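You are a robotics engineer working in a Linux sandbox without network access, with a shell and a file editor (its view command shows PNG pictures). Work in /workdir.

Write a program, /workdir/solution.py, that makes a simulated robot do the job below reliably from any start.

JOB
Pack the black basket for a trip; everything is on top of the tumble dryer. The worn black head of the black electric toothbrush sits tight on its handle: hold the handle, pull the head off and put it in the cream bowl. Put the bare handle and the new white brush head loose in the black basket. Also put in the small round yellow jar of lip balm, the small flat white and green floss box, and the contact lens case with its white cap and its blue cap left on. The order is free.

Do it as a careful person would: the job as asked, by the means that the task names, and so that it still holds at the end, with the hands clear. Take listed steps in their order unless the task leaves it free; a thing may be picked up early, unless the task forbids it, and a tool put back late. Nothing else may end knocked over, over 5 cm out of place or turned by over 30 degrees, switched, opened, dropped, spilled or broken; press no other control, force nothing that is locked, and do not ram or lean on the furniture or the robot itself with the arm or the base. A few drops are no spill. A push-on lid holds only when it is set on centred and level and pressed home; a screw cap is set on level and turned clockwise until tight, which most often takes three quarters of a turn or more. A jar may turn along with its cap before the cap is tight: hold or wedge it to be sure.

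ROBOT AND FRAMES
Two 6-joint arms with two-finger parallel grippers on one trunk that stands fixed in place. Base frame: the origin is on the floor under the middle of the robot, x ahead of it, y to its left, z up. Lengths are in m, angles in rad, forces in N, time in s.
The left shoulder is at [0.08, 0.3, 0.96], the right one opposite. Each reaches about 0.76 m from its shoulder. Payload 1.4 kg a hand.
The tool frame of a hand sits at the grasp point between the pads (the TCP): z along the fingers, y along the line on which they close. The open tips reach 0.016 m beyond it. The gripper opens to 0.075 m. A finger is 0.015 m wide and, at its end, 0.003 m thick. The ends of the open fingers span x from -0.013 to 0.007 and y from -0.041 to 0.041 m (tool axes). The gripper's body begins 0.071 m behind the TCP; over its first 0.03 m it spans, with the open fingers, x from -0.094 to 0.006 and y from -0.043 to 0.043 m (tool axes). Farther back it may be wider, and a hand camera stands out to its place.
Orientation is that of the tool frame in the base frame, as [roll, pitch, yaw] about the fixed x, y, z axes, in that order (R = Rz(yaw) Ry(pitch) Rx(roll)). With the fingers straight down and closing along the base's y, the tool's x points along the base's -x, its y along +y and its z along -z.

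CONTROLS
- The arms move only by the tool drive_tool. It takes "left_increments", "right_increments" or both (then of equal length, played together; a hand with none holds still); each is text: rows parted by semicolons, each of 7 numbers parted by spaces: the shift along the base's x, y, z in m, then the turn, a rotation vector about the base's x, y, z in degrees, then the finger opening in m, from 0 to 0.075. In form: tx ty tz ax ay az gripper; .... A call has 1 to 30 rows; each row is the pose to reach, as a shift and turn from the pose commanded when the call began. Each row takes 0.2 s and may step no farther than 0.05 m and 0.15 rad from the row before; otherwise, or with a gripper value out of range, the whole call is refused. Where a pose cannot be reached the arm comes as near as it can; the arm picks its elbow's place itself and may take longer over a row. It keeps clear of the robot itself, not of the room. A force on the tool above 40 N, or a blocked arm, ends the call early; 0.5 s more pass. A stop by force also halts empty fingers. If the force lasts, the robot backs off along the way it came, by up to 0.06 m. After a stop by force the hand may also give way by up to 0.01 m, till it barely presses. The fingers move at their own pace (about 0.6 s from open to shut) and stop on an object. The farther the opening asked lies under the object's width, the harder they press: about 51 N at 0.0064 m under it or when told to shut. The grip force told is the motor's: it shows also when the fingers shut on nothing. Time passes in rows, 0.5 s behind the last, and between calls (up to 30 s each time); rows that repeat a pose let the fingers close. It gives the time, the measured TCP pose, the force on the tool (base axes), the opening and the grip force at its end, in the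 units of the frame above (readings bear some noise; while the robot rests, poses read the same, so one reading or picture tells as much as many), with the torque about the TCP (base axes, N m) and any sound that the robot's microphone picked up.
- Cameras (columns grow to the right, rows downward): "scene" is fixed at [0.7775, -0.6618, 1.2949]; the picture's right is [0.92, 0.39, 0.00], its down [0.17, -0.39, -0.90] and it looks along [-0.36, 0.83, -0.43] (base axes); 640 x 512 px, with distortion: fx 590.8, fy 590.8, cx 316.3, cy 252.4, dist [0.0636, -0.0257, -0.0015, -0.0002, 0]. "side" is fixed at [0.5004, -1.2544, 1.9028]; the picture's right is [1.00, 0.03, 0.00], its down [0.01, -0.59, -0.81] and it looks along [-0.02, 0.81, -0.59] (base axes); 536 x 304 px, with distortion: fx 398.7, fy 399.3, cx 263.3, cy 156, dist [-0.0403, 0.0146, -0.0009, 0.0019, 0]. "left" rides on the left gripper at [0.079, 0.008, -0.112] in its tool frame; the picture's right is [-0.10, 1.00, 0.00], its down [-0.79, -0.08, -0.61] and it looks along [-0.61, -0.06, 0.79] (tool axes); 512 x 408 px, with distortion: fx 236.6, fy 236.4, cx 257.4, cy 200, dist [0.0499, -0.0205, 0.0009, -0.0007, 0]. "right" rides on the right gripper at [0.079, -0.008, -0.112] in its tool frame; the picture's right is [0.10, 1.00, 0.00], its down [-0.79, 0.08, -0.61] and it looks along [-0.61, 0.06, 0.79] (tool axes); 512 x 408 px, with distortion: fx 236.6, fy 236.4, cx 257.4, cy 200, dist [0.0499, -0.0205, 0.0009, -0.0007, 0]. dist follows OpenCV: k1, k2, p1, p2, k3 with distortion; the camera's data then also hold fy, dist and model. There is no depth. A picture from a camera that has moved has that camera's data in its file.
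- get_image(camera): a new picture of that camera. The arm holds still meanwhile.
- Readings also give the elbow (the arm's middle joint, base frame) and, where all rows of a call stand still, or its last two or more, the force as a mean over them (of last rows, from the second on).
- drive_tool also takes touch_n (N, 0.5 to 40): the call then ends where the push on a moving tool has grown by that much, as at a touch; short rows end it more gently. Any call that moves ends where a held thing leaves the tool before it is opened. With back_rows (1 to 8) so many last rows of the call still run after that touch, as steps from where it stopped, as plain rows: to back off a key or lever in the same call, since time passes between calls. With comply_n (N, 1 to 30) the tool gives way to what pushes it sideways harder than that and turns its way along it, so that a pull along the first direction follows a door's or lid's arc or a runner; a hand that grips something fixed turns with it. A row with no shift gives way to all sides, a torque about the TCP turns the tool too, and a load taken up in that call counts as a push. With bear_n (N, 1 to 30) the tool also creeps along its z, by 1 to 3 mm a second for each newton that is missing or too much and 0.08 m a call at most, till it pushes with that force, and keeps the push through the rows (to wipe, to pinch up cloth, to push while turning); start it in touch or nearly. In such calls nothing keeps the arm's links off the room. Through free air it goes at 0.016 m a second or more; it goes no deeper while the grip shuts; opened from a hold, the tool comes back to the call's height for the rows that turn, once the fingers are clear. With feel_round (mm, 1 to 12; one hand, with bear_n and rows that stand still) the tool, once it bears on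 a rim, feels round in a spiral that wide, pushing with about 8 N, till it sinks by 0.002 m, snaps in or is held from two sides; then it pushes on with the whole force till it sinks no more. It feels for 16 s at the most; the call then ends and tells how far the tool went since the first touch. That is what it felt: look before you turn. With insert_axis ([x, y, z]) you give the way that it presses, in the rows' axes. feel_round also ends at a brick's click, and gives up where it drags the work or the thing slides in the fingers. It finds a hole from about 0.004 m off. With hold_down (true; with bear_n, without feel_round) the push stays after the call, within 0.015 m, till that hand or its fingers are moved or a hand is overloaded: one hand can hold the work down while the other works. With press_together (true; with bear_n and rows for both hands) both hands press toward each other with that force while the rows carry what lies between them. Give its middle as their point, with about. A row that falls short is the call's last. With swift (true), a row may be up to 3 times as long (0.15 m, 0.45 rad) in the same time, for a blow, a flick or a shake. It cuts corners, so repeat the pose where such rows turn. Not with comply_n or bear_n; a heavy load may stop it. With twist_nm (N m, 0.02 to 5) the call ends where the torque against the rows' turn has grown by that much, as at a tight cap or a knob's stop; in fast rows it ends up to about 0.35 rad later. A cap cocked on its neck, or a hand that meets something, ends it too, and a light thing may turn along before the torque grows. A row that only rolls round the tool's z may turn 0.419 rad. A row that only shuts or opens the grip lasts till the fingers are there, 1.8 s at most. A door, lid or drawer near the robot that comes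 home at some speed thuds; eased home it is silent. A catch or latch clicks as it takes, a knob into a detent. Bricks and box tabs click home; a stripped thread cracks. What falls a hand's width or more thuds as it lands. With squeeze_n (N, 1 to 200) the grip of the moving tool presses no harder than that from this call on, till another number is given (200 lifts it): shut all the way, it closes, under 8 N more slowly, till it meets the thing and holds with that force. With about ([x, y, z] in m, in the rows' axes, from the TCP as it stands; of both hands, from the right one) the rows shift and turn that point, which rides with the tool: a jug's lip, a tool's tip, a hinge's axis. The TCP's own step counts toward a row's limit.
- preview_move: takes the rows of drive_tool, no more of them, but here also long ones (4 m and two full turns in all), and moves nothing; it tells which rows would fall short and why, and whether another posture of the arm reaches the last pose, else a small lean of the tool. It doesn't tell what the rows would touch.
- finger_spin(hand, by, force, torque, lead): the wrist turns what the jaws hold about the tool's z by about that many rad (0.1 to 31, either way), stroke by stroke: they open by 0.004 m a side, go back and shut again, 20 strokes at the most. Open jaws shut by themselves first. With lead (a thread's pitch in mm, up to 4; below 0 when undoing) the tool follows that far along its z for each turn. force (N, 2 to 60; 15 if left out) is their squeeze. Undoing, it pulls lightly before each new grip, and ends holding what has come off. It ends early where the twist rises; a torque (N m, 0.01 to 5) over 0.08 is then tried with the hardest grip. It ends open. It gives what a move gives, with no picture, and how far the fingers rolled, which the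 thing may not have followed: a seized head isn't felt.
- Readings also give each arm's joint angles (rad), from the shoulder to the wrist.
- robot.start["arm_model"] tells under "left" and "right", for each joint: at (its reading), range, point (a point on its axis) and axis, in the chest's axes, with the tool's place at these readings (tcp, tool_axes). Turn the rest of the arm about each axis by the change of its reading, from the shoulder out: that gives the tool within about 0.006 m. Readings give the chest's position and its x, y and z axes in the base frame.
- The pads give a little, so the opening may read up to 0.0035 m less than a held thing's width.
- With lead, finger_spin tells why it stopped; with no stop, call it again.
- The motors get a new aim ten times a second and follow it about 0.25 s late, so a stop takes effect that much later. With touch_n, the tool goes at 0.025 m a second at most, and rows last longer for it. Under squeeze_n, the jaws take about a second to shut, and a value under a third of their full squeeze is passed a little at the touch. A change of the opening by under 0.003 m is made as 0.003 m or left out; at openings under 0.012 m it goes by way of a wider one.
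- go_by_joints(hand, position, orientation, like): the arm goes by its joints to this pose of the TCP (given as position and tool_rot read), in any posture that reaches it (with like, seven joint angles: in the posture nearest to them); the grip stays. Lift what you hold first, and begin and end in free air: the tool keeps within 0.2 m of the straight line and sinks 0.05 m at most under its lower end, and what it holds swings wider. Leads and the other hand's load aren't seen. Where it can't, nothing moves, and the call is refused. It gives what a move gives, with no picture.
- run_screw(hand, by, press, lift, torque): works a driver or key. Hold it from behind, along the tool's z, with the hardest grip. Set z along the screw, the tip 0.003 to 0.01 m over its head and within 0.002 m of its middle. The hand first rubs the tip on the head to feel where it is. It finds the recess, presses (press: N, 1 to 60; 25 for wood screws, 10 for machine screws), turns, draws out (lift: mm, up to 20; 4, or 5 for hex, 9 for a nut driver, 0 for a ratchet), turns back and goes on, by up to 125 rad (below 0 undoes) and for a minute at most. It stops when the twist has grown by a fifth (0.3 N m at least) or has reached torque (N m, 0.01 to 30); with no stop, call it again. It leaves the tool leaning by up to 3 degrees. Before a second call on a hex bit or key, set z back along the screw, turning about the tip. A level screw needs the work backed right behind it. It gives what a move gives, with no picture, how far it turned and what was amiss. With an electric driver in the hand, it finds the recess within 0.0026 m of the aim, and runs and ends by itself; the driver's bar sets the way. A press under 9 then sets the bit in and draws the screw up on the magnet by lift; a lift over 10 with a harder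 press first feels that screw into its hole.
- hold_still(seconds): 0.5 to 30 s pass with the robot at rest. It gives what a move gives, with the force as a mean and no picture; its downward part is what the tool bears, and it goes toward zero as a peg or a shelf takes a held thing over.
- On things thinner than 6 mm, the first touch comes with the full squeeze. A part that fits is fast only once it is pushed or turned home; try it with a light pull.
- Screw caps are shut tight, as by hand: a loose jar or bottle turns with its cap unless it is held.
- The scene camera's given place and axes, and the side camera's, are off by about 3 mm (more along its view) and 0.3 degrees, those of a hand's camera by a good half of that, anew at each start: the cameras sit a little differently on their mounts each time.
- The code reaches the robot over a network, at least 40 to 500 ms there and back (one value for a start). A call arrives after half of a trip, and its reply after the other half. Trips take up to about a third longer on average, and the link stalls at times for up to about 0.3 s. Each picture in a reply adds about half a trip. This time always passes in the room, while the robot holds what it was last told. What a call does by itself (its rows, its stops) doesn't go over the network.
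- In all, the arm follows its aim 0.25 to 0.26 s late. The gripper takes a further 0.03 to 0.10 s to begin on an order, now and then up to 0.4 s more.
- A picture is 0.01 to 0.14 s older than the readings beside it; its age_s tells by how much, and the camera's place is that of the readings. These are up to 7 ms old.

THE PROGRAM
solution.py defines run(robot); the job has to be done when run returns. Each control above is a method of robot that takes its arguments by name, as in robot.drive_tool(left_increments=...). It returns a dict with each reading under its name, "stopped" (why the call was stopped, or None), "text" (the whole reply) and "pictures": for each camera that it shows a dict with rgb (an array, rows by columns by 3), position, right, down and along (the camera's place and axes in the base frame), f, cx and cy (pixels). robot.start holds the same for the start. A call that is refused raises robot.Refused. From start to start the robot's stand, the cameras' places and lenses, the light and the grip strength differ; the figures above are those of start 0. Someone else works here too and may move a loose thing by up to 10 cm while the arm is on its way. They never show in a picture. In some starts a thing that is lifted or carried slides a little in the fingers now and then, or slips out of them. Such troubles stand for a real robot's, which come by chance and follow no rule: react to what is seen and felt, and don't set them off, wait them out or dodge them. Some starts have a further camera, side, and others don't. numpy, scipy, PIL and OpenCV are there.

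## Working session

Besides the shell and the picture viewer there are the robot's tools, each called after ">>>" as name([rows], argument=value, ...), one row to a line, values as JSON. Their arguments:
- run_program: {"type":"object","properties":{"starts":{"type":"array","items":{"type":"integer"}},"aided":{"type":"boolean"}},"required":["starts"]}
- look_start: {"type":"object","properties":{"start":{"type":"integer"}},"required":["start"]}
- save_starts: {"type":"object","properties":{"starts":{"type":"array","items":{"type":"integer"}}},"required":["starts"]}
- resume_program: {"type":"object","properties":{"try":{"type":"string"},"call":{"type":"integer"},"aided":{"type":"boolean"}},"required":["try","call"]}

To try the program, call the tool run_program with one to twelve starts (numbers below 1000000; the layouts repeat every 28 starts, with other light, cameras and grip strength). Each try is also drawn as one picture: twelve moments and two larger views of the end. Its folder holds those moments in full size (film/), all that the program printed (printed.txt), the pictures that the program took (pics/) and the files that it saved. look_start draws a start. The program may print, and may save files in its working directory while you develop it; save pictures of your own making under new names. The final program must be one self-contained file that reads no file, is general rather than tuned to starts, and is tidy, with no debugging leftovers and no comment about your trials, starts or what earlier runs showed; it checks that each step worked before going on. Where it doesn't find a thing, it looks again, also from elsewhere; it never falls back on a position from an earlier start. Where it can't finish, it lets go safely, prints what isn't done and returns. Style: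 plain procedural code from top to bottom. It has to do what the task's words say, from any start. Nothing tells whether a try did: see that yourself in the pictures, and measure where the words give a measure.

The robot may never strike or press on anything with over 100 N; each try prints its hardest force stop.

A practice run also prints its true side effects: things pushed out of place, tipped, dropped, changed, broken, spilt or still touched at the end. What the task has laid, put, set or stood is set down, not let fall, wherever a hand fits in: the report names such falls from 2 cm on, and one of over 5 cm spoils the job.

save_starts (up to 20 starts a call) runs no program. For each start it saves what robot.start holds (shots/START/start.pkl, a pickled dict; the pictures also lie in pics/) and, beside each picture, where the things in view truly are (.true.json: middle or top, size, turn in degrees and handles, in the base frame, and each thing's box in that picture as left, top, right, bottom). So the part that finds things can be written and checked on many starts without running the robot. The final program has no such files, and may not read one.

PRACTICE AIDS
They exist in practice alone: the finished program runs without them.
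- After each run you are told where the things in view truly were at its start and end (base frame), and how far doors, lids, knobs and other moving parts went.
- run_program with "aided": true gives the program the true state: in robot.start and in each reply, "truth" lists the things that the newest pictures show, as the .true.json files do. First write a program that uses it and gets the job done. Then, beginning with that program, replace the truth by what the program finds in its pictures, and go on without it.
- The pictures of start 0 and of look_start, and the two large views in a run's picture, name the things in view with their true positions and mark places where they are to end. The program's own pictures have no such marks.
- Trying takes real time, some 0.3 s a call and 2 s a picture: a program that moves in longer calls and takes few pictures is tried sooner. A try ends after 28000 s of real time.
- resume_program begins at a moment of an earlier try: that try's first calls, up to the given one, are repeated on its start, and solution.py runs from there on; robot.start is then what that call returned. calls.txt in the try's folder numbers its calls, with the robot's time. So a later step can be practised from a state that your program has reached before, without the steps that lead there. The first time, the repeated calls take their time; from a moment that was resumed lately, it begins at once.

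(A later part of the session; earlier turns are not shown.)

```bash
cd /workdir; sed -n 22,90p src/2_vision.py
```

```text
    depth = np.maximum(points[..., 2], 1e-3)
    x, y = np.clip(points[..., 0] / depth, -6, 6), np.clip(points[..., 1] / depth, -6, 6)
    r2 = np.minimum(x * x + y * y, 2.2)
    radial = 1 + r2 * (k1 + r2 * (k2 + r2 * k3))
    return np.stack([lens["f"] * (x * radial + 2 * p1 * x * y + p2 * (r2 + 2 * x * x)) + lens["cx"],
                     lens["fy"] * (y * radial + p1 * (r2 + 2 * y * y) + 2 * p2 * x * y) + lens["cy"]], -1)


def ahead(points):
    """The corners of a convex body, cut off just before the camera."""
    front, back = points[points[:, 2] >= 0.02], points[points[:, 2] < 0.02]
    share = (front[:, None, 2:] - 0.02) / (front[:, None, 2:] - back[None, :, 2:])
    return np.concatenate([front, (front[:, None] + share * (back[None] - front[:, None])).reshape(-1, 3)])


def footprint(view, bodies, pose, margin):
    """The pixels that convex bodies at this pose cover."""
    mask = np.zeros(view["shape"], np.uint8)
    for body in bodies:
        points = ahead(moved(inv(view["camera"]) @ pose, body))
        if len(points) > 2:
            corners = np.round(pixels(view, points)).astype(np.int32)
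            cv2.fillConvexPoly(mask, cv2.convexHull(corners), 1)
    return cv2.dilate(mask, cv2.getStructuringElement(cv2.MORPH_ELLIPSE, (2 * margin + 1,) * 2)) > 0


def sample(image, spots):
    """Values of a picture between its pixels; NaN outside it."""
    flat = spots.reshape(-1, 2).astype(np.float32)
    padded = np.pad(flat, ((0, 1024 - len(flat) % 1024), (0, 0))).reshape(-1, 1024, 2)
    values = cv2.remap(image, padded, None, cv2.INTER_LINEAR, borderValue=np.nan)
    return values.ravel()[:len(flat)].reshape(spots.shape[:-1])


def make_view(camera, picture):
    """Turns a picture into colour maps that do not depend on the light, with the hands masked out."""
    read = shift(*picture["position"])
    read[:3, :3] = Rotation.from_matrix(np.transpose([picture[key] for key in ("right", "down", "along")])).as_matrix()
    rgb = cv2.GaussianBlur(np.asarray(picture["rgb"], np.float32), (0, 0), 0.7)
    view = dict(name=camera, seen=[], lens=picture, shape=rgb.shape[:2], read=read, camera=read)
    if camera in HANDS:
        view["camera"] = correction(camera, read_angles(camera), joint_errors(camera)) @ read
    hidden = np.zeros(view["shape"], bool)
    for hand in HANDS:
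        bodies = hand_bodies(finger_gap(hand)) + ([] if hand == camera else [WRIST, STALK])
        hidden |= footprint(view, bodies, tool_pose(hand), 4 if hand == camera else 7)
    grey = rgb.mean(2)
    white = np.percentile(grey[~hidden], 80)
    surface = rgb[~hidden & (grey > 0.55 * white) & (rgb.max(2) < 248)]
    tint = np.median(surface / surface.mean(1, keepdims=True), 0) if len(surface) > 200 else np.ones(3)
    red, green, blue = np.moveaxis(rgb / tint.astype(np.float32), 2, 0)
    level = 0.5 * cv2.GaussianBlur(grey, (0, 0), 4) + 0.2 * white
    light = grey / white
    view["colours"] = dict(
        black=-np.log(np.minimum(light, 0.7) + 0.05) / 0.5,
        white=np.log(np.maximum(light, 0.15)) / 0.05,
        yellow=(red - blue) / level / 0.25,
        blue=(blue - red) / level / 0.25,
        green=(green - red) / level / 0.12,
        teal=((green + blue) / 2 - red) / level / 0.07,
        cream=cv2.GaussianBlur(red - blue, (0, 0), 0.8) / level / 0.045)
    view["colours"]["dark"] = view["colours"]["black"]
    smooth = cv2.GaussianBlur(rgb / tint.astype(np.float32), (0, 0), 0.8)
    red, green, blue = np.moveaxis(smooth / (smooth.mean(2, keepdims=True) + 0.05 * white), 2, 0)
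    view["marks"] = dict(
        jet=light < 0.26,
        black=light < 0.45,
        yellow=(red - blue > 0.4) & (green - blue > 0.2),
        blue=(blue - red > 0.6) & (blue - green > 0.35),
```

```bash
cd /workdir; cat src/3_motion.py src/4_plans.py
```

```text
# ---------------------------------------------------------------- keeping clear

def shell(layers, spacing):
    """Points on a body whose layers are given as z, lowest x, highest x, lowest y and highest y."""
    points = []
    for lower, upper in zip(layers, layers[1:]):
        for z, x0, x1, y0, y1 in np.linspace(lower, upper, int((lower[0] - upper[0]) / spacing) + 2):
            corners = np.array([(x0, y0, z), (x1, y0, z), (x1, y1, z), (x0, y1, z), (x0, y0, z)])
            for start, end in zip(corners, corners[1:]):
                points.append(np.linspace(start, end, int(np.linalg.norm(end - start) / spacing) + 1, endpoint=False))
    return np.unique(np.concatenate(points).round(5), axis=0)


FINGER = shell([(0.016, -0.008, 0.007, 0, 0.003), (-0.05, -0.07, 0.008, 0, 0.025),
                (-0.071, -0.08, 0.008, 0, 0.025)], 0.011)
HOUSING = np.concatenate([
    shell([(-0.071, -0.094, 0.006, -0.043, 0.043), (-0.1, -0.094, 0.006, -0.043, 0.043)], 0.016),
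    shell([(-0.13, -0.11, 0.0, -0.05, 0.05), (-0.23, -0.11, 0.0, -0.05, 0.05)], 0.04),
    shell([(-0.105, 0.0, 0.06, -0.008, 0.008), (-0.12, 0.0, 0.06, -0.008, 0.008)], 0.017),
    shell([(-0.098, 0.06, 0.1, -0.022, 0.022), (-0.135, 0.06, 0.1, -0.022, 0.022)], 0.015)])


def hand_points(gap):
    finger = FINGER + [0, gap / 2, 0]
    return np.concatenate([finger, finger * [1, -1, 1], HOUSING])


def thing_points(name):
    """Points on the box round a thing, with its rounded corners."""
    length, width, corner, height, _ = THINGS[name]["size"]
    ring = slab(length, width, corner, 0, THINGS[name].get("middle", 0))[::3]
    ring = np.concatenate([np.linspace(start, end, int(np.linalg.norm(end - start) / 0.015) + 1, endpoint=False)
                           for start, end in zip(ring, np.roll(ring, -1, 0))])
    return np.concatenate([ring, ring + [0, 0, height]])


def distance_to(name, pose, points, within=False):
    """How far points are from a thing; the basket and the bowl are hollow, and within leaves out their outside."""
    length, width, corner, height, taper = THINGS[name]["size"]
    x, y, z = np.moveaxis(moved(inv(pose).astype(np.float32), points), -1, 0)
    x, y = np.abs(x - THINGS[name].get("middle", 0)) - length + corner, np.abs(y) - width + corner
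    side = np.hypot(np.maximum(x, 0), np.maximum(y, 0)) + np.minimum(np.maximum(x, y), 0) - corner
    if taper:
        inner = -side - WALL - taper * np.clip(1 - z / height, 0, 1)
        side = inner if within else np.maximum(side - 0.004, inner)
    return np.hypot(np.maximum(side, 0), np.maximum(z - height, 0)) + np.minimum(np.maximum(side, z - height), 0)


def clearance(poses, points, things):
    """For each pose, how far the points that ride on it stay from these things (FAR at the most)."""
    cloud = moved(poses.astype(np.float32), points.astype(np.float32))
    least = np.full(cloud.shape[:-1], FAR, np.float32)
    for name, pose in things.items():
        box = moved(pose, thing_points(name))
        low, high = box.min(0) - FAR, box.max(0) + FAR
        near = cloud[..., 2] < high[2]
        for axis in (0, 1):
            near &= (cloud[..., axis] > low[axis]) & (cloud[..., axis] < high[axis])
        least[near] = np.minimum(least[near], distance_to(name, pose, cloud[near]))
    return least.min(-1)


def apart(poses, points, others):
    """For each pose, how far the points that ride on it stay from other points (2 FAR at the most)."""
    return np.minimum(cKDTree(others).query(moved(poses, points), distance_upper_bound=2 * FAR)[0].min(-1), 2 * FAR)


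def lowest(poses, points):
    """For each pose, how high the lowest of its points is over the top."""
    return (poses[..., 2, :3] @ points.T).min(-1) + poses[..., 2, 3] - top()


def over_top(points):
    """How far points lie inside the part of the top that things were seen to stand on."""
    near, far = state["known top"]
    return np.minimum(points[..., :2] - near, far - points[..., :2]).min(-1)


def drop_margin(name, points):
    """How far a carried thing at these points is from falling where it could not be fetched back."""
    inside = over_top(points) + 0.015
    if name not in ("worn head", "toothbrush"):
        return inside
    local = np.abs(moved(inv(state["places"]["basket"]), points))[..., :2]
    return np.minimum(inside, (local - THINGS["basket"]["size"][:2]).max(-1) - 0.01)


def obstacles(*apart_from):
    return {name: pose for name, pose in state["places"].items() if name not in apart_from}


def load_points(hand):
    """Points of what the hand holds, in the tool's frame."""
    if hand not in state["held"]:
        return np.zeros((0, 3))
    name, pose = state["held"][hand]
    return moved(pose, thing_points(name))


def other_hand(hand):
    return HANDS[hand == "left"]


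def body_of(hand):
    """Points of a hand and its load, where they are now."""
    return moved(tool_pose(hand), np.concatenate([hand_points(finger_gap(hand)), load_points(hand)]))


def best_of(merit, low, high, count=300, rounds=7):
    """The values between low and high with the highest merit, and that merit, by ever closer sampling."""
    random = np.random.default_rng(0)
    low, high = np.array(low, float), np.array(high, float)
    values = random.uniform(low, high, (6 * count, len(low)))
    merits = merit(*values.T)
    for width in 0.16 * 0.68 ** np.arange(rounds):
        kept = np.argsort(-merits)[:count // 15]
        fresh = values[random.choice(kept, count)] + width * (high - low) * random.normal(size=(count, len(low)))
        fresh = np.clip(fresh, low, high)
        values, merits = np.concatenate([values[kept], fresh]), np.r_[merits[kept], merit(*fresh.T)]
    return values[merits.argmax()], merits.max()


def shortfall(value, wanted):
    return np.maximum(wanted - value, 0)


# ---------------------------------------------------------------- moving

def bearing(hand, poses):
    """The direction from the shoulder to these poses."""
    shoulder = moved(state["chest"], np.array(state["arms"][hand]["point"][:1]))[0]
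    return np.arctan2(poses[..., 1, 3] - shoulder[1], poses[..., 0, 3] - shoulder[0])


def leaned_out(hand, poses, angles):
    """The poses with the fingers turned away from the shoulder by these angles."""
    way = bearing(hand, poses)
    zero = np.zeros(np.broadcast(way, angles).shape)
    return displaced(poses, np.stack([zero, zero, zero, angles * np.sin(way), -angles * np.cos(way), zero], -1))


def within_reach(hand, poses):
    """The poses, leaned out just as far as the arm needs it, and the room that it then has."""
    options = leaned_out(hand, poses[:, None], span(0, 50, 1.5) * DEG)
    room = inverse(hand, options)[1]
    choice = np.minimum(room, 0).argmax(1)
    return options[np.arange(len(poses)), choice], room[np.arange(len(poses)), choice]


def between(start, end, step):
    """Poses from start (left out) to end, a row apart."""
    change = difference(start, end)
    count = int(max(np.linalg.norm(change[:3]) / step, np.linalg.norm(change[3:]) / ROW_TURN)) + 1
    return list(displaced(start, np.outer(np.arange(1, count + 1) / count, change)))


def as_read(hand, pose):
    """What the arm reads when its tool truly is at this pose."""
    return inv(correction(hand, inverse(hand, pose)[0] - joint_errors(hand), joint_errors(hand))) @ pose


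def play(rows, **options):
    """Drives the hands through lists of commanded poses; tells why the robot stopped early, or None."""
    count = max(map(len, rows.values()))
    for first in range(0, count, 24):
        batch = {hand: [poses[min(row, len(poses) - 1)] for row in range(first, min(first + 24, count))]
                 for hand, poses in rows.items()}
        for hand, poses in batch.items():
            changes = [difference(state["commanded"][hand], pose) / np.repeat([1, DEG], 3) for pose in poses]
            options[hand + "_increments"] = "; ".join(
                " ".join(f"{value:.5f}" for value in (*change, state["gaps"][hand])) for change in changes)
        state["reading"] = state["robot"].drive_tool(**options)
        for hand, poses in batch.items():
            cut_short = state["reading"]["stopped"] or "out of reach" in state["reading"]["text"]
            state["commanded"][hand] = read_pose(hand) if cut_short else poses[-1]
        if state["reading"]["stopped"]:
            return state["reading"]["stopped"]
    return None


def follow(hand, path, step=ROW_STEP, **options):
    """Moves a hand through true poses."""
    rows = [state["commanded"][hand]]
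    for pose in path:
        rows += between(rows[-1], as_read(hand, pose), step)
    return play({hand: rows[1:]}, **options)


def nudge(hand, change, step=ROW_STEP, **options):
    """Shifts and turns the commanded pose of a hand."""
    start = state["commanded"][hand]
    return play({hand: between(start, displaced(start, change), step)}, **options)


def pressing(hand):
    """How far under the hand its command lies."""
    return read_pose(hand)[2, 3] - state["commanded"][hand][2, 3]


def approach(hand, path):
    """Goes from pose to pose, making up for the soft joints each time; tells whether nothing was in the way."""
    for pose in path:
        miss = difference(read_pose(hand), as_read(hand, pose))
        if np.linalg.norm(miss[:3]) > 0.0015 and (nudge(hand, miss, 0.012) or pressing(hand) > BLOCKED):
            return False
    return True


def set_gap(hand, gap, **options):
    state["gaps"][hand] = float(np.clip(gap, 0, FULL_OPEN))
    return play({hand: [state["commanded"][hand]] * 2}, **options)


def route(hand, goal):
    """The lowest and straightest way to the goal, up, across and down, that keeps clear; or else the clearest."""
    start = tool_pose(hand)
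    ends = inverse(hand, np.array([start, goal]))[0]
    count = max(len(between(start, goal, ROW_STEP)) + 1, int(np.abs(ends[1] - ends[0]).max() / ROW_TURN) + 2)
    across = forward(hand, np.linspace(*ends, count))
    across[:, :3, 3] = np.linspace(start[:3, 3], goal[:3, 3], count)
    arc = np.sin(np.linspace(0, np.pi, count))
    load, others = load_points(hand), body_of(other_hand(hand))
    points = np.concatenate([hand_points(max(finger_gap(hand), state["gaps"][hand])), load])
    bends = span(-0.09, 0.09, 0.045) if len(load) else [0]
    options = np.transpose(combinations(span(min(start[2, 3], goal[2, 3]), top() + 0.25, 0.015), bends, bends))
    best, best_margin = None, -np.inf
    for level, x, y in sorted(options, key=lambda option: option[0] + 0.6 * np.hypot(*option[1:])):
        raised = shift(x * arc, y * arc, shortfall(across[:, 2, 3], level)) @ across
        path = np.array([start] + between(start, raised[0], 0.02) + list(raised) + between(raised[-1], goal, 0.02))
        to_ends = np.linalg.norm(path[:, None, :2, 3] - [start[:2, 3], goal[:2, 3]], axis=-1)
        path, room = within_reach(hand, path)
        free = np.minimum(clearance(path, points, obstacles()), lowest(path, points) + 0.005)
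        if len(load):
            free = np.minimum(free, drop_margin(state["held"][hand][0], moved(path, load).mean(1)) + 0.02)
        free = np.minimum(free, apart(path, points[::3], others) - 0.01)
        wanted = np.minimum(0.02, (free[[0, -1]] - 0.003 + 0.4 * to_ends).min(1))
        margin = min((free - wanted).min(), room.min() / 5 + 0.01)
        if margin > best_margin:
            best, best_margin = path[1:], margin
        if margin >= 0:
            break
    return best, best_margin


def holds(hand):
    """Whether the hand has a load; one that has slipped out counts as lying somewhere on the top."""
    if hand in state["held"] and finger_gap(hand) < 0.6 * state["widths"][hand]:
        name, pose = state["held"].pop(hand)
        state["resting"].append(name)
        state["lost"][name] = tool_pose(hand) @ pose
        log("LOST", name, tool_pose(hand))  #D
    return hand in state["held"]


def travel(hand, goal):
    """Takes a hand to a pose in free air; tells whether it got there with all that it held."""
    loaded = holds(hand)
    for _ in range(3):
        path, margin = route(hand, goal)
        log("travel", hand, len(path), "margin", margin, "top", path[:, 2, 3].max())  #D
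        if margin < -0.02:
            return False
        stopped = follow(hand, path, 0.045)
        if stopped:
            set_gap(hand, state["gaps"][hand])
        if holds(hand) != loaded:
            return False
        if not stopped:
            return True
    return False


# ---------------------------------------------------------------- planning

def middle_of(name):
    return np.array([THINGS[name].get("middle", 0), 0, THINGS[name]["size"][3] / 2])


def finger_tips(gap):
    return np.array(combinations([-0.008, 0.007], [-gap / 2, gap / 2], [0.016])).T


def open_for(width):
    return min(width + 0.026, FULL_OPEN)


def release_gap(hand):
    return max(finger_gap(hand) + 0.008, 0.018)


def grasp_on(name, option, yaw, pitch, roll):
    """Tool poses, in a resting thing's frame, that have the finger tips on the top at both sides of it."""
    axes = pointing(option[1] * DEG + yaw, pitch, roll)
    height = -(axes[..., 2, :3] @ finger_tips(open_for(option[3])).T).min(-1)
    middle = middle_of(name)[2]
    return shift(option[0], 0, middle) @ axes @ shift(0, 0, (height - middle) / axes[..., 2, 2])


def hover_over(grasp):
    return grasp @ shift(0, 0, -0.055)


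def grasp_merit(hand, grasps, width, things):
    """How well grasps, and the ways to them, suit the arm and keep clear of other things."""
    poses = np.array([grasps, grasps @ shift(0, 0, -0.028), hover_over(grasps)])
    room = inverse(hand, poses[::2])[1].min(0)
    free = np.zeros(len(grasps))
    usable = room > min(-0.05, np.median(room))
    free[usable] = clearance(poses[:, usable], hand_points(open_for(width)), things).min(0)
    return -(0.1 * shortfall(room, 0.15) + shortfall(room, 0.02) + shortfall(free, 0.02) + 8 * shortfall(free, 0.004))


def grips_for(hand, name):
    """The grips that let this hand go on with the thing."""
    grips = THINGS[name]["grips"]
    if name == "toothbrush":
        return [option for option in grips if option[1] == PULL_GRIPS[hand][1]]
    vessel = state["places"][GOALS[name][0]]
    over = shift(*vessel[:2, 3], top() + 0.05) @ pointing(bearing(hand, vessel), 40 * DEG)
    return grips if inverse(hand, over)[1] > 0 else []


def plan_grasp(hand, name, option):
    """The merit and the tool's pose, in the thing's frame, of the best grasp with one of its grips."""
    _, _, leeway, width, best_pitch = option

    def merit(yaw, pitch, roll):
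        grasps = state["places"][name] @ grasp_on(name, option, yaw, pitch, roll)
        return (grasp_merit(hand, grasps, width, obstacles(name)) - 0.3 * width
                - 0.05 * (pitch - best_pitch * DEG) ** 2 - 0.06 * np.abs(roll))

    values, value = best_of(merit, np.array([-leeway, -30, -15]) * DEG, np.array([leeway, 40, 15]) * DEG, 60, 5)
    return value, grasp_on(name, option, *values)


def way_into(hand, vessel, poses, lean, back):
    """The poses from over a vessel's rim down to these; the hand leans out more, and stands back, at the top."""
    rim = top() + THINGS[vessel]["size"][3]
    points = np.concatenate([finger_tips(finger_gap(hand)), load_points(hand)])
    rise = shortfall(lowest(leaned_out(hand, poses, lean), points) + top(), rim + 0.018)
    way = bearing(hand, poses)
    return np.array([shift(-share * back * np.cos(way), -share * back * np.sin(way), share * rise)
                     @ leaned_out(hand, poses, share * lean) for share in (1, 0.7, 0.45, 0.2, 0)])


def contents(vessel):
    return {name: pose for name, pose in state["packed"].items() if GOALS[name][0] == vessel}


def settled(name, pose):
    """Where a thing let go at this pose in its vessel comes to lie: on the floor or on what is there."""
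    x, y, _ = moved(pose, middle_of(name)[None])[0]
    poses = shift(x, y, span(FLOOR, 0.05, 0.002)) @ turn("z", heading(pose))
    free = clearance(poses, np.concatenate([thing_points(name), [middle_of(name)]]), contents(GOALS[name][0]))
    return poses[np.argmax(free > -0.004)]


def plan_placing(hand, vessel):
    """The merit and the poses, in the vessel's frame, of the way that sets the hand's load down best in it."""
    name, pose_in_hand = state["held"][hand]
    place = state["places"][vessel]
    length, width, _, _, taper = THINGS[vessel]["size"]
    load, fingers = load_points(hand), hand_points(release_gap(hand))
    centre = moved(pose_in_hand, middle_of(name)[None])[0]
    packed = {other: place @ pose for other, pose in contents(vessel).items()}
    aim = np.array(GOALS[name][1:])

    def ways(x, y, height, yaw, pitch, roll, lean, back):
        axes = pointing(bearing(hand, place) + yaw, pitch, roll) @ shift(*-centre)
        poses = shift(*(place @ shift(x, y, 0))[..., :3, 3].T) @ axes
        poses = shift(0, 0, FLOOR + height - lowest(poses, load)) @ poses
        return way_into(hand, vessel, poses, lean, back)

    def merit(*values):
        poses = ways(*values)
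        room = inverse(hand, poses[::2])[1].min(0)
        rest = poses[-1] @ pose_in_hand
        fall = moved(poses[-1], centre[None])[:, 0, 2] - top() - FLOOR - middle_of(name)[2]
        tilt = np.arccos(np.clip(rest[:, 2, 2], -1, 1)) if name in COLOURED else np.abs(np.arcsin(rest[:, 2, 0]))
        cost = (fall + 2 * shortfall(0.014, fall) + 0.02 * tilt + 0.3 * shortfall(0.45, tilt)
                + 0.04 * shortfall(room, 0.15) + shortfall(room, 0.03)
                + 0.4 * np.linalg.norm(np.transpose(values[:2]) - aim, axis=1) + 0.005 * values[6]
                + 8 * shortfall(distance_to(vessel, place, moved(poses[-1], load), True).min(1), 0.002)
                + 8 * shortfall(clearance(poses[-1], fingers[::6], {vessel: place}), 0.002))
        hopeful = cost < np.percentile(cost, 40)
        poses = poses[:, hopeful]
        free = np.minimum(clearance(poses, fingers, obstacles()), clearance(poses, load, obstacles()) + 0.003).min(0)
        free = np.minimum(free, lowest(poses[-1], fingers) - FLOOR + 0.008)
        loose = clearance(poses[-2:], np.concatenate([load, fingers]), packed).min(0)
        cost[hopeful] += (3 * shortfall(free, 0.008) + 8 * shortfall(free, 0.004)
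                          + shortfall(loose, 0.004) + 4 * shortfall(loose, 0))
        return np.where(hopeful, -cost, -1 - cost)

    reach = np.array([length, width]) - taper - WALL - THINGS[name]["size"][1]
    low = np.r_[-reach, 0.002, np.array([-115, -10, -35, 0]) * DEG, 0]
    high = np.r_[reach, 0.045, np.array([115, 45, 35, 25]) * DEG, 0.035]
    values, value = best_of(merit, low, high, 750, 10)
    log("plan", name, hand, "merit", value, values[:3], (values[3:7] / DEG).round(), values[7])  #D
    return value, inv(place) @ ways(*values[:, None])[:, 0]


def plan_rest(hand):
    """A free place on the top where the hand can lay its load down."""
    name, pose = state["held"][hand]

    def merit(x, y, yaw):
        places = on_top(x, y, yaw)
        return (grasp_merit(hand, places @ inv(pose), finger_gap(hand), obstacles())
                - shortfall(clearance(places, thing_points(name), obstacles()), FAR)
                - shortfall(over_top(places[:, :3, 3]), 0.06))

    near, far = state["known top"]
    return on_top(*best_of(merit, np.r_[near, -np.pi], np.r_[far, np.pi])[0])


def rolled(angle):
    """Turns the toothbrush's frame about its long axis."""
    return shift(0, 0, HANDLE_AXIS) @ turn("x", angle) @ shift(0, 0, -HANDLE_AXIS)


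def plan_handover(giver):
    """Where to hold the toothbrush up, and the other hand's grasp in its frame, a third of a turn round it."""
    taker = other_hand(giver)
    along, way, _, _, pitch = grips_for(taker, "toothbrush")[0]
    grasps = {giver: inv(state["held"][giver][1]),
              taker: rolled((way / 90 - 1) * 115 * DEG) @ shift(along, 0, HANDLE_AXIS) @ pointing(way * DEG, pitch * DEG)}

    def place(x, y, height, yaw, roll):
        return shift(0, 0, height) @ on_top(x, y, yaw) @ rolled(roll)

    def merit(*values):
        places = place(*values)
        cost = 0.2 * values[2] + 0.3 * shortfall(drop_margin("toothbrush", places[:, :3, 3]), 0.04)
        bodies = [(places, thing_points("toothbrush"))]
        for hand, grasp in grasps.items():
            poses = np.array([places @ grasp, places @ hover_over(grasp)])
            room = inverse(hand, poses)[1].min(0)
            cost += 0.1 * shortfall(room, 0.25) + shortfall(room, 0.05)
            bodies += [(pose, hand_points(FULL_OPEN)) for pose in poses]
        hopeful = cost < np.percentile(cost, 25)
        for poses, points in bodies:
            sunk = shift(0, 0, -0.015) @ poses[hopeful]
            cost[hopeful] += 3 * shortfall(np.minimum(clearance(sunk, points, obstacles()), lowest(sunk, points)), FAR)
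        return np.where(hopeful, -cost, -1 - cost)

    near, far = state["known top"]
    values, value = best_of(merit, np.r_[near, 0.05, np.array([-150, -130]) * DEG],
                            np.r_[far, 0.22, np.array([0, 130]) * DEG], 900, 10)
    log("handover plan", value, values[:3], (values[3:] / DEG).round())  #D
    return place(*values), grasps[taker]


def plan_pull(carrier):
    """Where to lay the toothbrush, each hand's grasp in its frame and each hand's signed share of the pull."""
    things = obstacles()
    near, far = state["known top"]
    bodies = {"left": moved(shift(HEAD_ON_HANDLE), thing_points("worn head")), "right": thing_points("handle")}

    def plan(x, y, yaw, share, left_pitch, right_pitch, roll):
        grasps = {"left": grasp_on("toothbrush", PULL_GRIPS["left"], 0.0, left_pitch, 0.0),
                  "right": grasp_on("toothbrush", PULL_GRIPS["right"], 0.0, right_pitch, roll)}
        return on_top(x, y, yaw), grasps, {"left": -share, "right": 1 - share}

    def merit(*values):
        places, grasps, shares = plan(*values)
        free = clearance(places, thing_points("toothbrush"), things)
        cost = (shortfall(free, 0.025) + 8 * shortfall(free, 0.01) + 0.06 * np.abs(values[6])
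                + 0.5 * shortfall(over_top(places[:, :3, 3]), 0.04))
        strokes = {hand: np.array([places @ shift(part * PULL * shares[hand], 0, 0.015) for part in (0, 0.3, 0.6, 1)])
                   for hand in HANDS}
        for hand, pitch, weight in zip(HANDS, values[4:6], (0.05, 0.3)):
            inside = over_top(moved(strokes[hand], bodies[hand]).mean(-2))
            cost += (weight * (pitch - PULL_GRIPS[hand][4] * DEG) ** 2 + 0.3 * shortfall(inside, 0.01).mean(0)
                     + 0.2 * shortfall(inverse(hand, strokes[hand] @ grasps[hand])[1].min(0), 0.15))
        hopeful = cost < np.percentile(cost, 25)
        for hand in HANDS:
            grasp, stroke, width = grasps[hand][hopeful], strokes[hand][:, hopeful], PULL_GRIPS[hand][3]
            free = np.minimum(clearance(stroke @ grasp, hand_points(width), things),
                              clearance(stroke, bodies[hand], things)).min(0)
            cost[hopeful] += (shortfall(free, 0.025) + 8 * shortfall(free, 0.018)
                              - grasp_merit(hand, places[hopeful] @ grasp, width + 0.015, things))
        spacing = apart(inv(grasps["left"][hopeful]) @ grasps["right"][hopeful], hand_points(0.04), hand_points(0.03))
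        cost[hopeful] += (shortfall(spacing, 0.03) + 8 * shortfall(spacing, 0.015)
                          - grasp_merit(carrier, places[hopeful] @ inv(state["held"][carrier][1]), 0.027, things))
        return np.where(hopeful, -cost, -1 - cost)

    values, value = best_of(merit, np.r_[near, -0.75 * np.pi, 0, np.array([15, 10, -10]) * DEG],
                            np.r_[far, 0, 1, np.array([40, 40, 10]) * DEG], 1500, 10)
    log("pull plan", value, values[:2], (values[[2, 4, 5, 6]] / DEG).round(), values[3])  #D
    return plan(*values)
```

```bash
cd /workdir; cat src/5_task.py; cat dev/harness.py
```

```text
# ---------------------------------------------------------------- looking about

# x, y, z, yaw and pitch of the left hand; the right hand takes their mirror images.
VIEWPOINTS = [(0.33, 0.27, 1.04, -15, 33), (0.42, 0.22, 1.01, -45, 28), (0.44, 0.24, 1.0, 0, 35),
              (0.35, 0.12, 1.04, -10, 18), (0.36, 0.30, 1.0, 5, 10), (0.5, 0.16, 1.0, -20, 38),
              (0.3, 0.1, 1.02, -30, 5)]
PARKING = (0.33, 0.36, 1.02, 0, 15)


def mirrored(hand, x, y, z, yaw, pitch):
    side = 1 if hand == "left" else -1
    return shift(x, side * y, z) @ pointing(side * yaw * DEG, pitch * DEG)


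def view_onto(hand, pose):
    """A pose from which the hand's camera looks steeply at this place."""
    way = bearing(hand, pose)
    return shift(*pose[:2, 3], top() + 0.145) @ turn("z", way) @ shift(-0.085) @ pointing(0.0, 12 * DEG)


def park(hand):
    """Takes an empty hand out of the other one's way."""
    goal = mirrored(hand, *PARKING)
    if not holds(hand) and np.linalg.norm(difference(tool_pose(hand), goal)[:3]) > 0.04:
        travel(hand, goal)


def look(hand, sought=()):
    """Takes a picture and brings the places of the things in it up to date."""
    view = make_view(hand, state["robot"].get_image(camera=hand)["pictures"][hand])
    if sight_basket(view):
        view["seen"].append("basket")
    for name in state["resting"]:
        known = state["places"].get(name)
        share = 0 if known is None else in_sight(view, name, known)
        pose = spot(view, name, known) if share > 0.3 else None
        if pose is None and (known is None or name in sought or share > 0.9):
            pose = spot(view, name)
        if pose is not None:
            state["places"][name] = pose
            view["seen"].append(name)
    log("look", hand, errors(view))  #D
    return view


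def search(name, hands):
    """Looks for a thing, first where it was last; tells whether it showed on the top."""
    last = state["places"].get(name, state["lost"].get(name))
    hands = sorted(hands, key=lambda hand: 0 if last is None else np.abs(bearing(hand, last)))
    tour = [(hand, mirrored(hand, *viewpoint)) for hand in hands for viewpoint in VIEWPOINTS]
    if last is not None:
        tour.insert(0, (hands[0], view_onto(hands[0], last)))
    for hand, viewpoint in tour:
        park(other_hand(hand))
        if not holds(hand):
            state["gaps"][hand] = FULL_OPEN
        travel(hand, viewpoint)
        view = look(hand, [name])
        if name in view["seen"]:
            return True
        if name in state["lost"] and shows_inside(view, name):
            state["resting"].remove(name)
            state["packed"][name] = shift(*GOALS[name][1:], FLOOR)
            return False
    return False


def empty_hands():
    return [hand for hand in HANDS if not holds(hand)]


def holder_of(name):
    return next((hand for hand in HANDS if holds(hand) and state["held"][hand][0] == name), None)


def find(name):
    return name in state["places"] or search(name, empty_hands())


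def look_round():
    for hand in HANDS:
        for viewpoint in VIEWPOINTS[:3]:
            travel(hand, mirrored(hand, *viewpoint))
            look(hand)
        park(hand)


def survey():
    """Finds the things on the top, and with the basket the errors of both arms; tells whether the basket showed."""
    play({hand: between(state["commanded"][hand], shift(0, 0, 0.1) @ state["commanded"][hand], ROW_STEP)
          for hand in HANDS})
    look_round()
    if not find("basket"):
        return False
    for name in state["resting"]:
        if name != "mug":
            find(name)
    points = np.concatenate([moved(pose, thing_points(name))[:, :2] for name, pose in state["places"].items()])
    state["known top"] = points.min(0), points.max(0)
    return True


def has_moved(name, earlier):
    """Whether a thing's place is now clearly another one; a round thing keeps its earlier heading."""
    if not THINGS[name]["period"]:
        state["places"][name] = on_top(*state["places"][name][:2, 3], heading(earlier))
    return np.abs(difference(earlier, state["places"][name]) / np.repeat([0.013, 0.17], 3)).max() > 1


# ---------------------------------------------------------------- taking and setting down

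def grip(hand, name, path, width):
    """Brings the open fingers along a path, down to the top, and shuts them; tells whether they have the thing."""
    arrived = approach(hand, path[:-1] + [shift(0, 0, -0.004) @ path[-1]])
    height = lowest(tool_pose(hand), finger_tips(finger_gap(hand)))
    log("down", arrived, height, "miss", difference(tool_pose(hand), path[-1])[:3], state["reading"][hand + "_contact_force"], "press", pressing(hand))  #D
    nudge(hand, np.r_[0, 0, pressing(hand) + 0.002, 0, 0, 0])
    if height < 0.007:
        peek(hand)  #D
        set_gap(hand, 0, squeeze_n=200 if name in ("toothbrush", "handle") else 20)
        state["widths"][hand] = finger_gap(hand)
        log("gap", finger_gap(hand), state["reading"][hand + "_finger_force"])  #D
        if abs(finger_gap(hand) - width) < 0.007:
            return True
    back_off(hand, open_for(width))
    return False


def back_off(hand, gap):
    """Opens the fingers and draws them back from what lies between them."""
    set_gap(hand, gap)
    nudge(hand, np.r_[-0.05 * tool_pose(hand)[:3, 2] + [0, 0, 0.01], 0, 0, 0], 0.012)


def close_on(hand, name, grasp, width, pinned=False):
    """Goes over a resting thing, looks at it again and grips it; tells whether the fingers have it."""
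    place = state["places"][name]
    log("grasp", name, hand, place @ grasp)  #D
    state["gaps"][hand] = open_for(width)
    if not travel(hand, hover_over(place @ grasp)):
        return False
    if name not in look(hand, [name])["seen"] and not pinned:
        state["lost"][name] = state["places"].pop(name)
        return False
    if has_moved(name, place):
        return False
    return grip(hand, name, [state["places"][name] @ grasp @ shift(0, 0, back) for back in (-0.03, -0.012, 0)], width)


def in_hand(hand, name, place):
    """The pose, in the tool's frame, of a thing that lay at this place when the fingers shut on it."""
    tool = shift(0, 0, -lowest(tool_pose(hand), finger_tips(finger_gap(hand)))) @ tool_pose(hand)
    pose = inv(tool) @ place
    along = inv(pose)[0, 3] if THINGS[name]["size"][0] > 0.03 else 0
    pose[1, 3] -= moved(pose, np.array([[along, 0, middle_of(name)[2]]]))[0, 1]
    return pose


def note_load(hand, name):
    state["resting"].remove(name)
    state["held"][hand] = (name, in_hand(hand, name, state["places"].pop(name)))


def pick(name):
    """Takes a thing from the top with the hand that suits it best; gives that hand, or None."""
    for _ in range(5):
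        if not find(name):
            return None
        plans = [(*plan_grasp(hand, name, option), option[3], hand)
                 for hand in empty_hands() for option in grips_for(hand, name)]
        if not plans:
            return None
        merit, grasp, width, hand = max(plans, key=lambda plan: plan[0])
        log("pick", name, merit)  #D
        park(other_hand(hand))
        if close_on(hand, name, grasp, width):
            note_load(hand, name)
            return hand
    return None


def set_down(hand, place):
    """Lays the hand's load on the top at this place, still between the fingers; tells whether it got there."""
    name, pose = state["held"][hand]
    goal = place @ inv(pose)
    if not travel(hand, shift(0, 0, 0.025) @ goal):
        return False
    approach(hand, [shift(0, 0, 0.01) @ goal, goal, shift(0, 0, -0.003) @ goal])
    log("set down", name, difference(tool_pose(hand), goal)[:3], pressing(hand))  #D
    if not holds(hand):
        return False
    nudge(hand, difference(state["commanded"][hand], read_pose(hand)))
    peek(hand)  #D
    place = tool_pose(hand) @ state["held"].pop(hand)[1]
    state["places"][name] = on_top(*place[:2, 3], heading(place))
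    state["resting"].append(name)
    return True


def shift_grip(hand, name, grasp, width):
    """Takes a new grip on a thing just set down; the fingers stay at its sides, so that it cannot roll away."""
    set_gap(hand, finger_gap(hand) + 0.016)
    look(hand)
    start, goal = tool_pose(hand), state["places"][name] @ grasp
    path = [shift(0, 0, 0.005) @ displaced(start, share * difference(start, goal)) for share in (0.3, 1)]
    return grip(hand, name, path + [goal], width)


def put_away(hand):
    """Sets the hand's load down in its vessel."""
    name = state["held"][hand][0]
    vessel = GOALS[name][0]
    confirmed = False
    park(other_hand(hand))
    for _ in range(5):
        if not holds(hand):
            return
        merit, way = plan_placing(hand, vessel)
        place = state["places"][vessel]
        if not travel(hand, place @ way[0]):
            continue
        if vessel not in look(hand, [vessel])["seen"] and not confirmed:
            log("NOVESSEL")  #D
            confirmed = search(vessel, [hand])
            continue
        if has_moved(vessel, place):
            continue
        path = state["places"][vessel] @ way
        arrived = approach(hand, list(path) + [path[-1]])
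        log("placed", arrived, inv(state["places"][vessel]) @ tool_pose(hand), "miss", difference(tool_pose(hand), path[-1])[:3], state["reading"][hand + "_contact_force"], pressing(hand))  #D
        peek(hand)  #D
        if holds(hand) and lowest(tool_pose(hand), load_points(hand)) < 0.04:
            nudge(hand, np.r_[0, 0, max(pressing(hand) - 0.004, 0), 0, 0, 0])
            pose = inv(state["places"][vessel]) @ tool_pose(hand) @ state["held"].pop(hand)[1]
            set_gap(hand, release_gap(hand))
            state["packed"][name] = settled(name, pose)
        approach(hand, [pose for pose in path[::-1] if pose[2, 3] > tool_pose(hand)[2, 3] + 0.005])
        peek(hand)  #D


def let_go(hand):
    """Lays a load that cannot be put away on a free part of the top, and draws the hand away."""
    if holds(hand):
        set_down(hand, plan_rest(hand))
        state["held"].pop(hand, None)
        back_off(hand, FULL_OPEN)


def pack(name):
    """Brings a thing into its vessel, also after it has slipped or been moved."""
    for _ in range(5):
        hand = holder_of(name) or pick(name)
        if hand is None:
            return
        put_away(hand)
        let_go(hand)
        if name in state["packed"]:
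            return


# ---------------------------------------------------------------- the toothbrush

def between_fingers(pose):
    """The toothbrush's pose in the tool's frame, once the fingers have centred it and lined it up."""
    middle = middle_of("toothbrush")
    x, _, z = moved(pose, middle[None])[0]
    lean = np.arctan2(-pose[2, 0], pose[0, 0])
    return shift(x, 0, z) @ turn("y", lean) @ turn("x", np.pi * (pose[0, 0] > 0)) @ shift(*-middle)


def hand_over(giver):
    """Passes the toothbrush to the other hand, so that it is never laid on the power button on its underside."""
    taker, pose = other_hand(giver), state["held"][giver][1]
    place, grasp = plan_handover(giver)
    state["gaps"][taker] = 0.06
    if not travel(giver, place @ inv(pose)) or not travel(taker, hover_over(tool_pose(giver) @ pose @ grasp)):
        return
    approach(taker, [tool_pose(giver) @ pose @ grasp @ shift(0, 0, back) for back in (-0.025, -0.008, 0)])
    peek(taker)  #D
    set_gap(taker, 0, squeeze_n=200)
    state["widths"][taker] = finger_gap(taker)
    log("handover gap", finger_gap(taker))  #D
    empty = taker
    if holds(giver) and abs(finger_gap(taker) - state["widths"][giver]) < 0.005:
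        state["held"] = {taker: ("toothbrush", between_fingers(inv(tool_pose(taker)) @ tool_pose(giver) @ pose))}
        empty = giver
    back_off(empty, 0.055)
    park(empty)


def pull(shares):
    """Draws the two hands apart along the toothbrush that both grip; tells whether its head came off."""
    place = state["places"]["toothbrush"]
    parts = {"left": ("worn head", place @ shift(HEAD_ON_HANDLE, 0, HANDLE_AXIS - HEAD_AXIS)), "right": ("handle", place)}
    poses = {hand: in_hand(hand, *parts[hand]) for hand in HANDS}
    before = dict(state["commanded"])
    play({hand: between(before[hand], shift(0, 0, 0.015) @ before[hand], 0.008) for hand in HANDS})
    start = strained = {hand: tool_pose(hand) for hand in HANDS}
    off = False
    for _ in range(14):
        if not off:
            strained = {hand: tool_pose(hand) for hand in HANDS}
        play({hand: between(pose, shift(*0.02 * shares[hand] * place[:3, 0]) @ pose, 0.005)
              for hand, pose in state["commanded"].items()})
        left, right = (difference(start[hand], tool_pose(hand))[:3] @ place[:3, 0] for hand in HANDS)
        gripping = all(finger_gap(hand) > 0.6 * state["widths"][hand] for hand in HANDS)
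        off = off or "pop" in state["reading"]["text"] or (gripping and right - left > 0.06)
        log("pull", *[(inv(place)[:3, :3] @ difference(start[hand], tool_pose(hand)).reshape(2, 3).T).T.ravel().round(3) for hand in HANDS], *[finger_gap(hand) for hand in HANDS], "pop" in state["reading"]["text"])  #D
        if not gripping or (off and right - left > 0.04):
            break
    if not off:
        play({hand: between(state["commanded"][hand], before[hand], 0.01) for hand in HANDS})
        return False
    del state["places"]["toothbrush"]
    state["resting"].remove("toothbrush")
    for hand in HANDS:
        give = difference(start[hand], strained[hand])[3:] @ start[hand][:3, 1]
        state["held"][hand] = (parts[hand][0], turn("y", -give) @ poses[hand])
    return True


def take_apart():
    """Holds the toothbrush's handle and pulls its head off; gives the place where that was done, or None."""
    for _ in range(4):
        giver = pick("toothbrush")
        if giver is None:
            return None
        hand_over(giver)
        carrier = holder_of("toothbrush")
        if carrier is None:
            continue
        place, grasps, shares = plan_pull(carrier)
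        if not set_down(carrier, place):
            let_go(carrier)
            continue
        if not shift_grip(carrier, "toothbrush", grasps[carrier], PULL_GRIPS[carrier][3]):
            continue
        helper = other_hand(carrier)
        if any(close_on(helper, "toothbrush", grasps[helper], PULL_GRIPS[helper][3], True) for _ in range(3)):
            if pull(shares):
                return place
            back_off(helper, open_for(PULL_GRIPS[helper][3]))
        back_off(carrier, FULL_OPEN)
    return None


def level_handle(place):
    """The pull turns the handle between the fingers; a new grip on the top makes it level again."""
    if holds("right") and set_down("right", place):
        grasp = plan_grasp("right", "handle", PULL_GRIPS["right"])[1]
        if shift_grip("right", "handle", grasp, PULL_GRIPS["right"][3]):
            note_load("right", "handle")


# ---------------------------------------------------------------- the job

def check_packed():
    """Looks over the top again and packs what still shows there."""
    names = [name for name in GOALS if name in state["packed"] or name in state["lost"] and name in state["resting"]]
    state["resting"] += [name for name in names if name not in state["resting"]]
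    look_round()
    state["resting"] = [name for name in state["resting"] if name in state["places"]]
    for name in names:
        if name in state["places"]:
            log("STILL OUT", name, state["places"][name])  #D
            state["packed"].pop(name, None)
            pack(name)


def do_job():
    if not survey():
        return
    for name in ("floss", "lip balm", "lens case", "new head"):
        pack(name)
    place = take_apart()
    if place is not None:
        pack("worn head")
        park("left")
        level_handle(place)
        pack("handle")
    check_packed()


def run(robot):
    begin(robot)
    try:
        do_job()
    except robot.Refused as refusal:
        print("A call was refused:", refusal)
    for hand in HANDS:
        let_go(hand)
        park(hand)
    for name, (vessel, _, _) in GOALS.items():
        if name not in state["packed"]:
            print(f"Not done: the {name} is not known to be in the {vessel}.")
    log("packed", list(state["packed"]))  #D


# ---- development harness
import pickle as _pk, time as _tm, traceback as _tb
_LOG = []
_OUT = []
def _fmt(v):
    if isinstance(v, (float, np.floating)): return f"{v:.4g}" if abs(v) > 1 else f"{v:.4f}"
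    if isinstance(v, np.ndarray):
        if v.shape == (4, 4):
            R = v[:3, :3]
            return f"<{v[0,3]:.3f},{v[1,3]:.3f},{v[2,3]:.3f}|{np.degrees(np.arctan2(-R[0,1],R[1,1])):.0f},{np.degrees(np.arctan2(-R[2,0],-R[2,2])):.0f},{np.degrees(np.arcsin(R[2,1])):.0f}>" if R[2,2] < 0.3 else f"({v[0,3]:.3f},{v[1,3]:.3f},{v[2,3]:.3f}|{np.degrees(heading(v)):.0f},t{np.degrees(np.arccos(min(R[2,2],1))):.0f})"
        return np.array2string(v.round(4), separator=',', suppress_small=True, max_line_width=300).replace(' ', '')
    return str(v)
def log(*a):
    _OUT.append(f"[{len(_LOG)} t{state['reading'].get('time',0):.0f}] " + " ".join(map(_fmt, a)))
class _Wrap:
    def __init__(s, r): s.r = r; s.start = r.start; s.Refused = r.Refused; s.truth = r.start.get('truth')
    def __getattr__(s, n):
        f = getattr(s.r, n)
        def g(**k):
            o = f(**k)
            snap = {key: _pk.loads(_pk.dumps(state[key])) for key in state if key not in ('robot', 'trace', 'views')}
            _LOG.append((n, k, o, snap))
            if o.get('stopped'): log('STOP', o['stopped'][11:75])
            if 'heard' in o['text']: log('HEARD', [l for l in o['text'].splitlines() if 'heard' in l][0])
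            if 'out of reach' in o['text'] or 'fell short' in o['text']: log('SHORT', [l for l in o['text'].splitlines() if 'out of reach' in l or 'fell short' in l][0][:120])
            if 'truth' in o: s.truth = o['truth']
            return o
        return g
def truth(name):
    return next((t for t in state['robot'].truth or [] if t['name'] == name and 'centre' in t), None)
_run = run
def run(robot):
    t0 = _tm.process_time()
    try:
        _run(_Wrap(robot))
    except Exception:
        print(_tb.format_exc()[-900:]); _OUT.append(_tb.format_exc())
    _OUT.append(f"cpu {_tm.process_time()-t0:.0f}")
    open('log.txt', 'w').write("\n".join(_OUT) + "\n")
    _pk.dump((robot.start, _LOG), open('log.pkl', 'wb'))
_NAMES = {'basket': ('black brush basket', 0), 'bowl': ('lather bowl', 0), 'mug': ('tooth mug', 0), 'lip balm': ('lip balm jar', 0), 'floss': ('sealed floss box', 90), 'toothbrush': ('electric toothbrush', 90), 'handle': ('electric toothbrush', 90), 'new head': ('new brush head', 180), 'worn head': ('worn brush head', 90), 'lens case': ('contact lens case', 0)}
def errors(view):
    o = ''
    for n in view['seen']:
        t = truth(_NAMES[n][0]); P = state['places'][n]
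        o += f" |{n[:5]}"
        if t: o += f" {(P[0,3]-t['centre'][0])*1e3:.0f},{(P[1,3]-t['centre'][1])*1e3:.0f}" + (f",{(np.degrees(heading(P))-t['yaw']-_NAMES[n][1]+180)%360-180:.0f}" if THINGS[n]['period'] else '')
    for h, (n, g) in state['held'].items():
        t = truth(_NAMES[n][0]); P = tool_pose(h) @ g @ shift(0, 0, middle_of(n)[2])
        if t: o += f" ||held {n[:5]} {(P[0,3]-t['centre'][0])*1e3:.0f},{(P[1,3]-t['centre'][1])*1e3:.0f},{(P[2,3]-t['centre'][2])*1e3:.0f} y{(np.degrees(heading(P))-t['yaw']-_NAMES[n][1]+180)%360-180:.0f} t{np.degrees(np.arccos(min(P[2,2],1))):.0f}/{t['tilt']} foot{t['foot_top_z'][0]}"
    return o

def peek(hand):
    state['robot'].get_image(camera=hand)
    log('peek', hand, errors(dict(seen=[n for n in state['places'] if n in ('basket', 'bowl')])))
```

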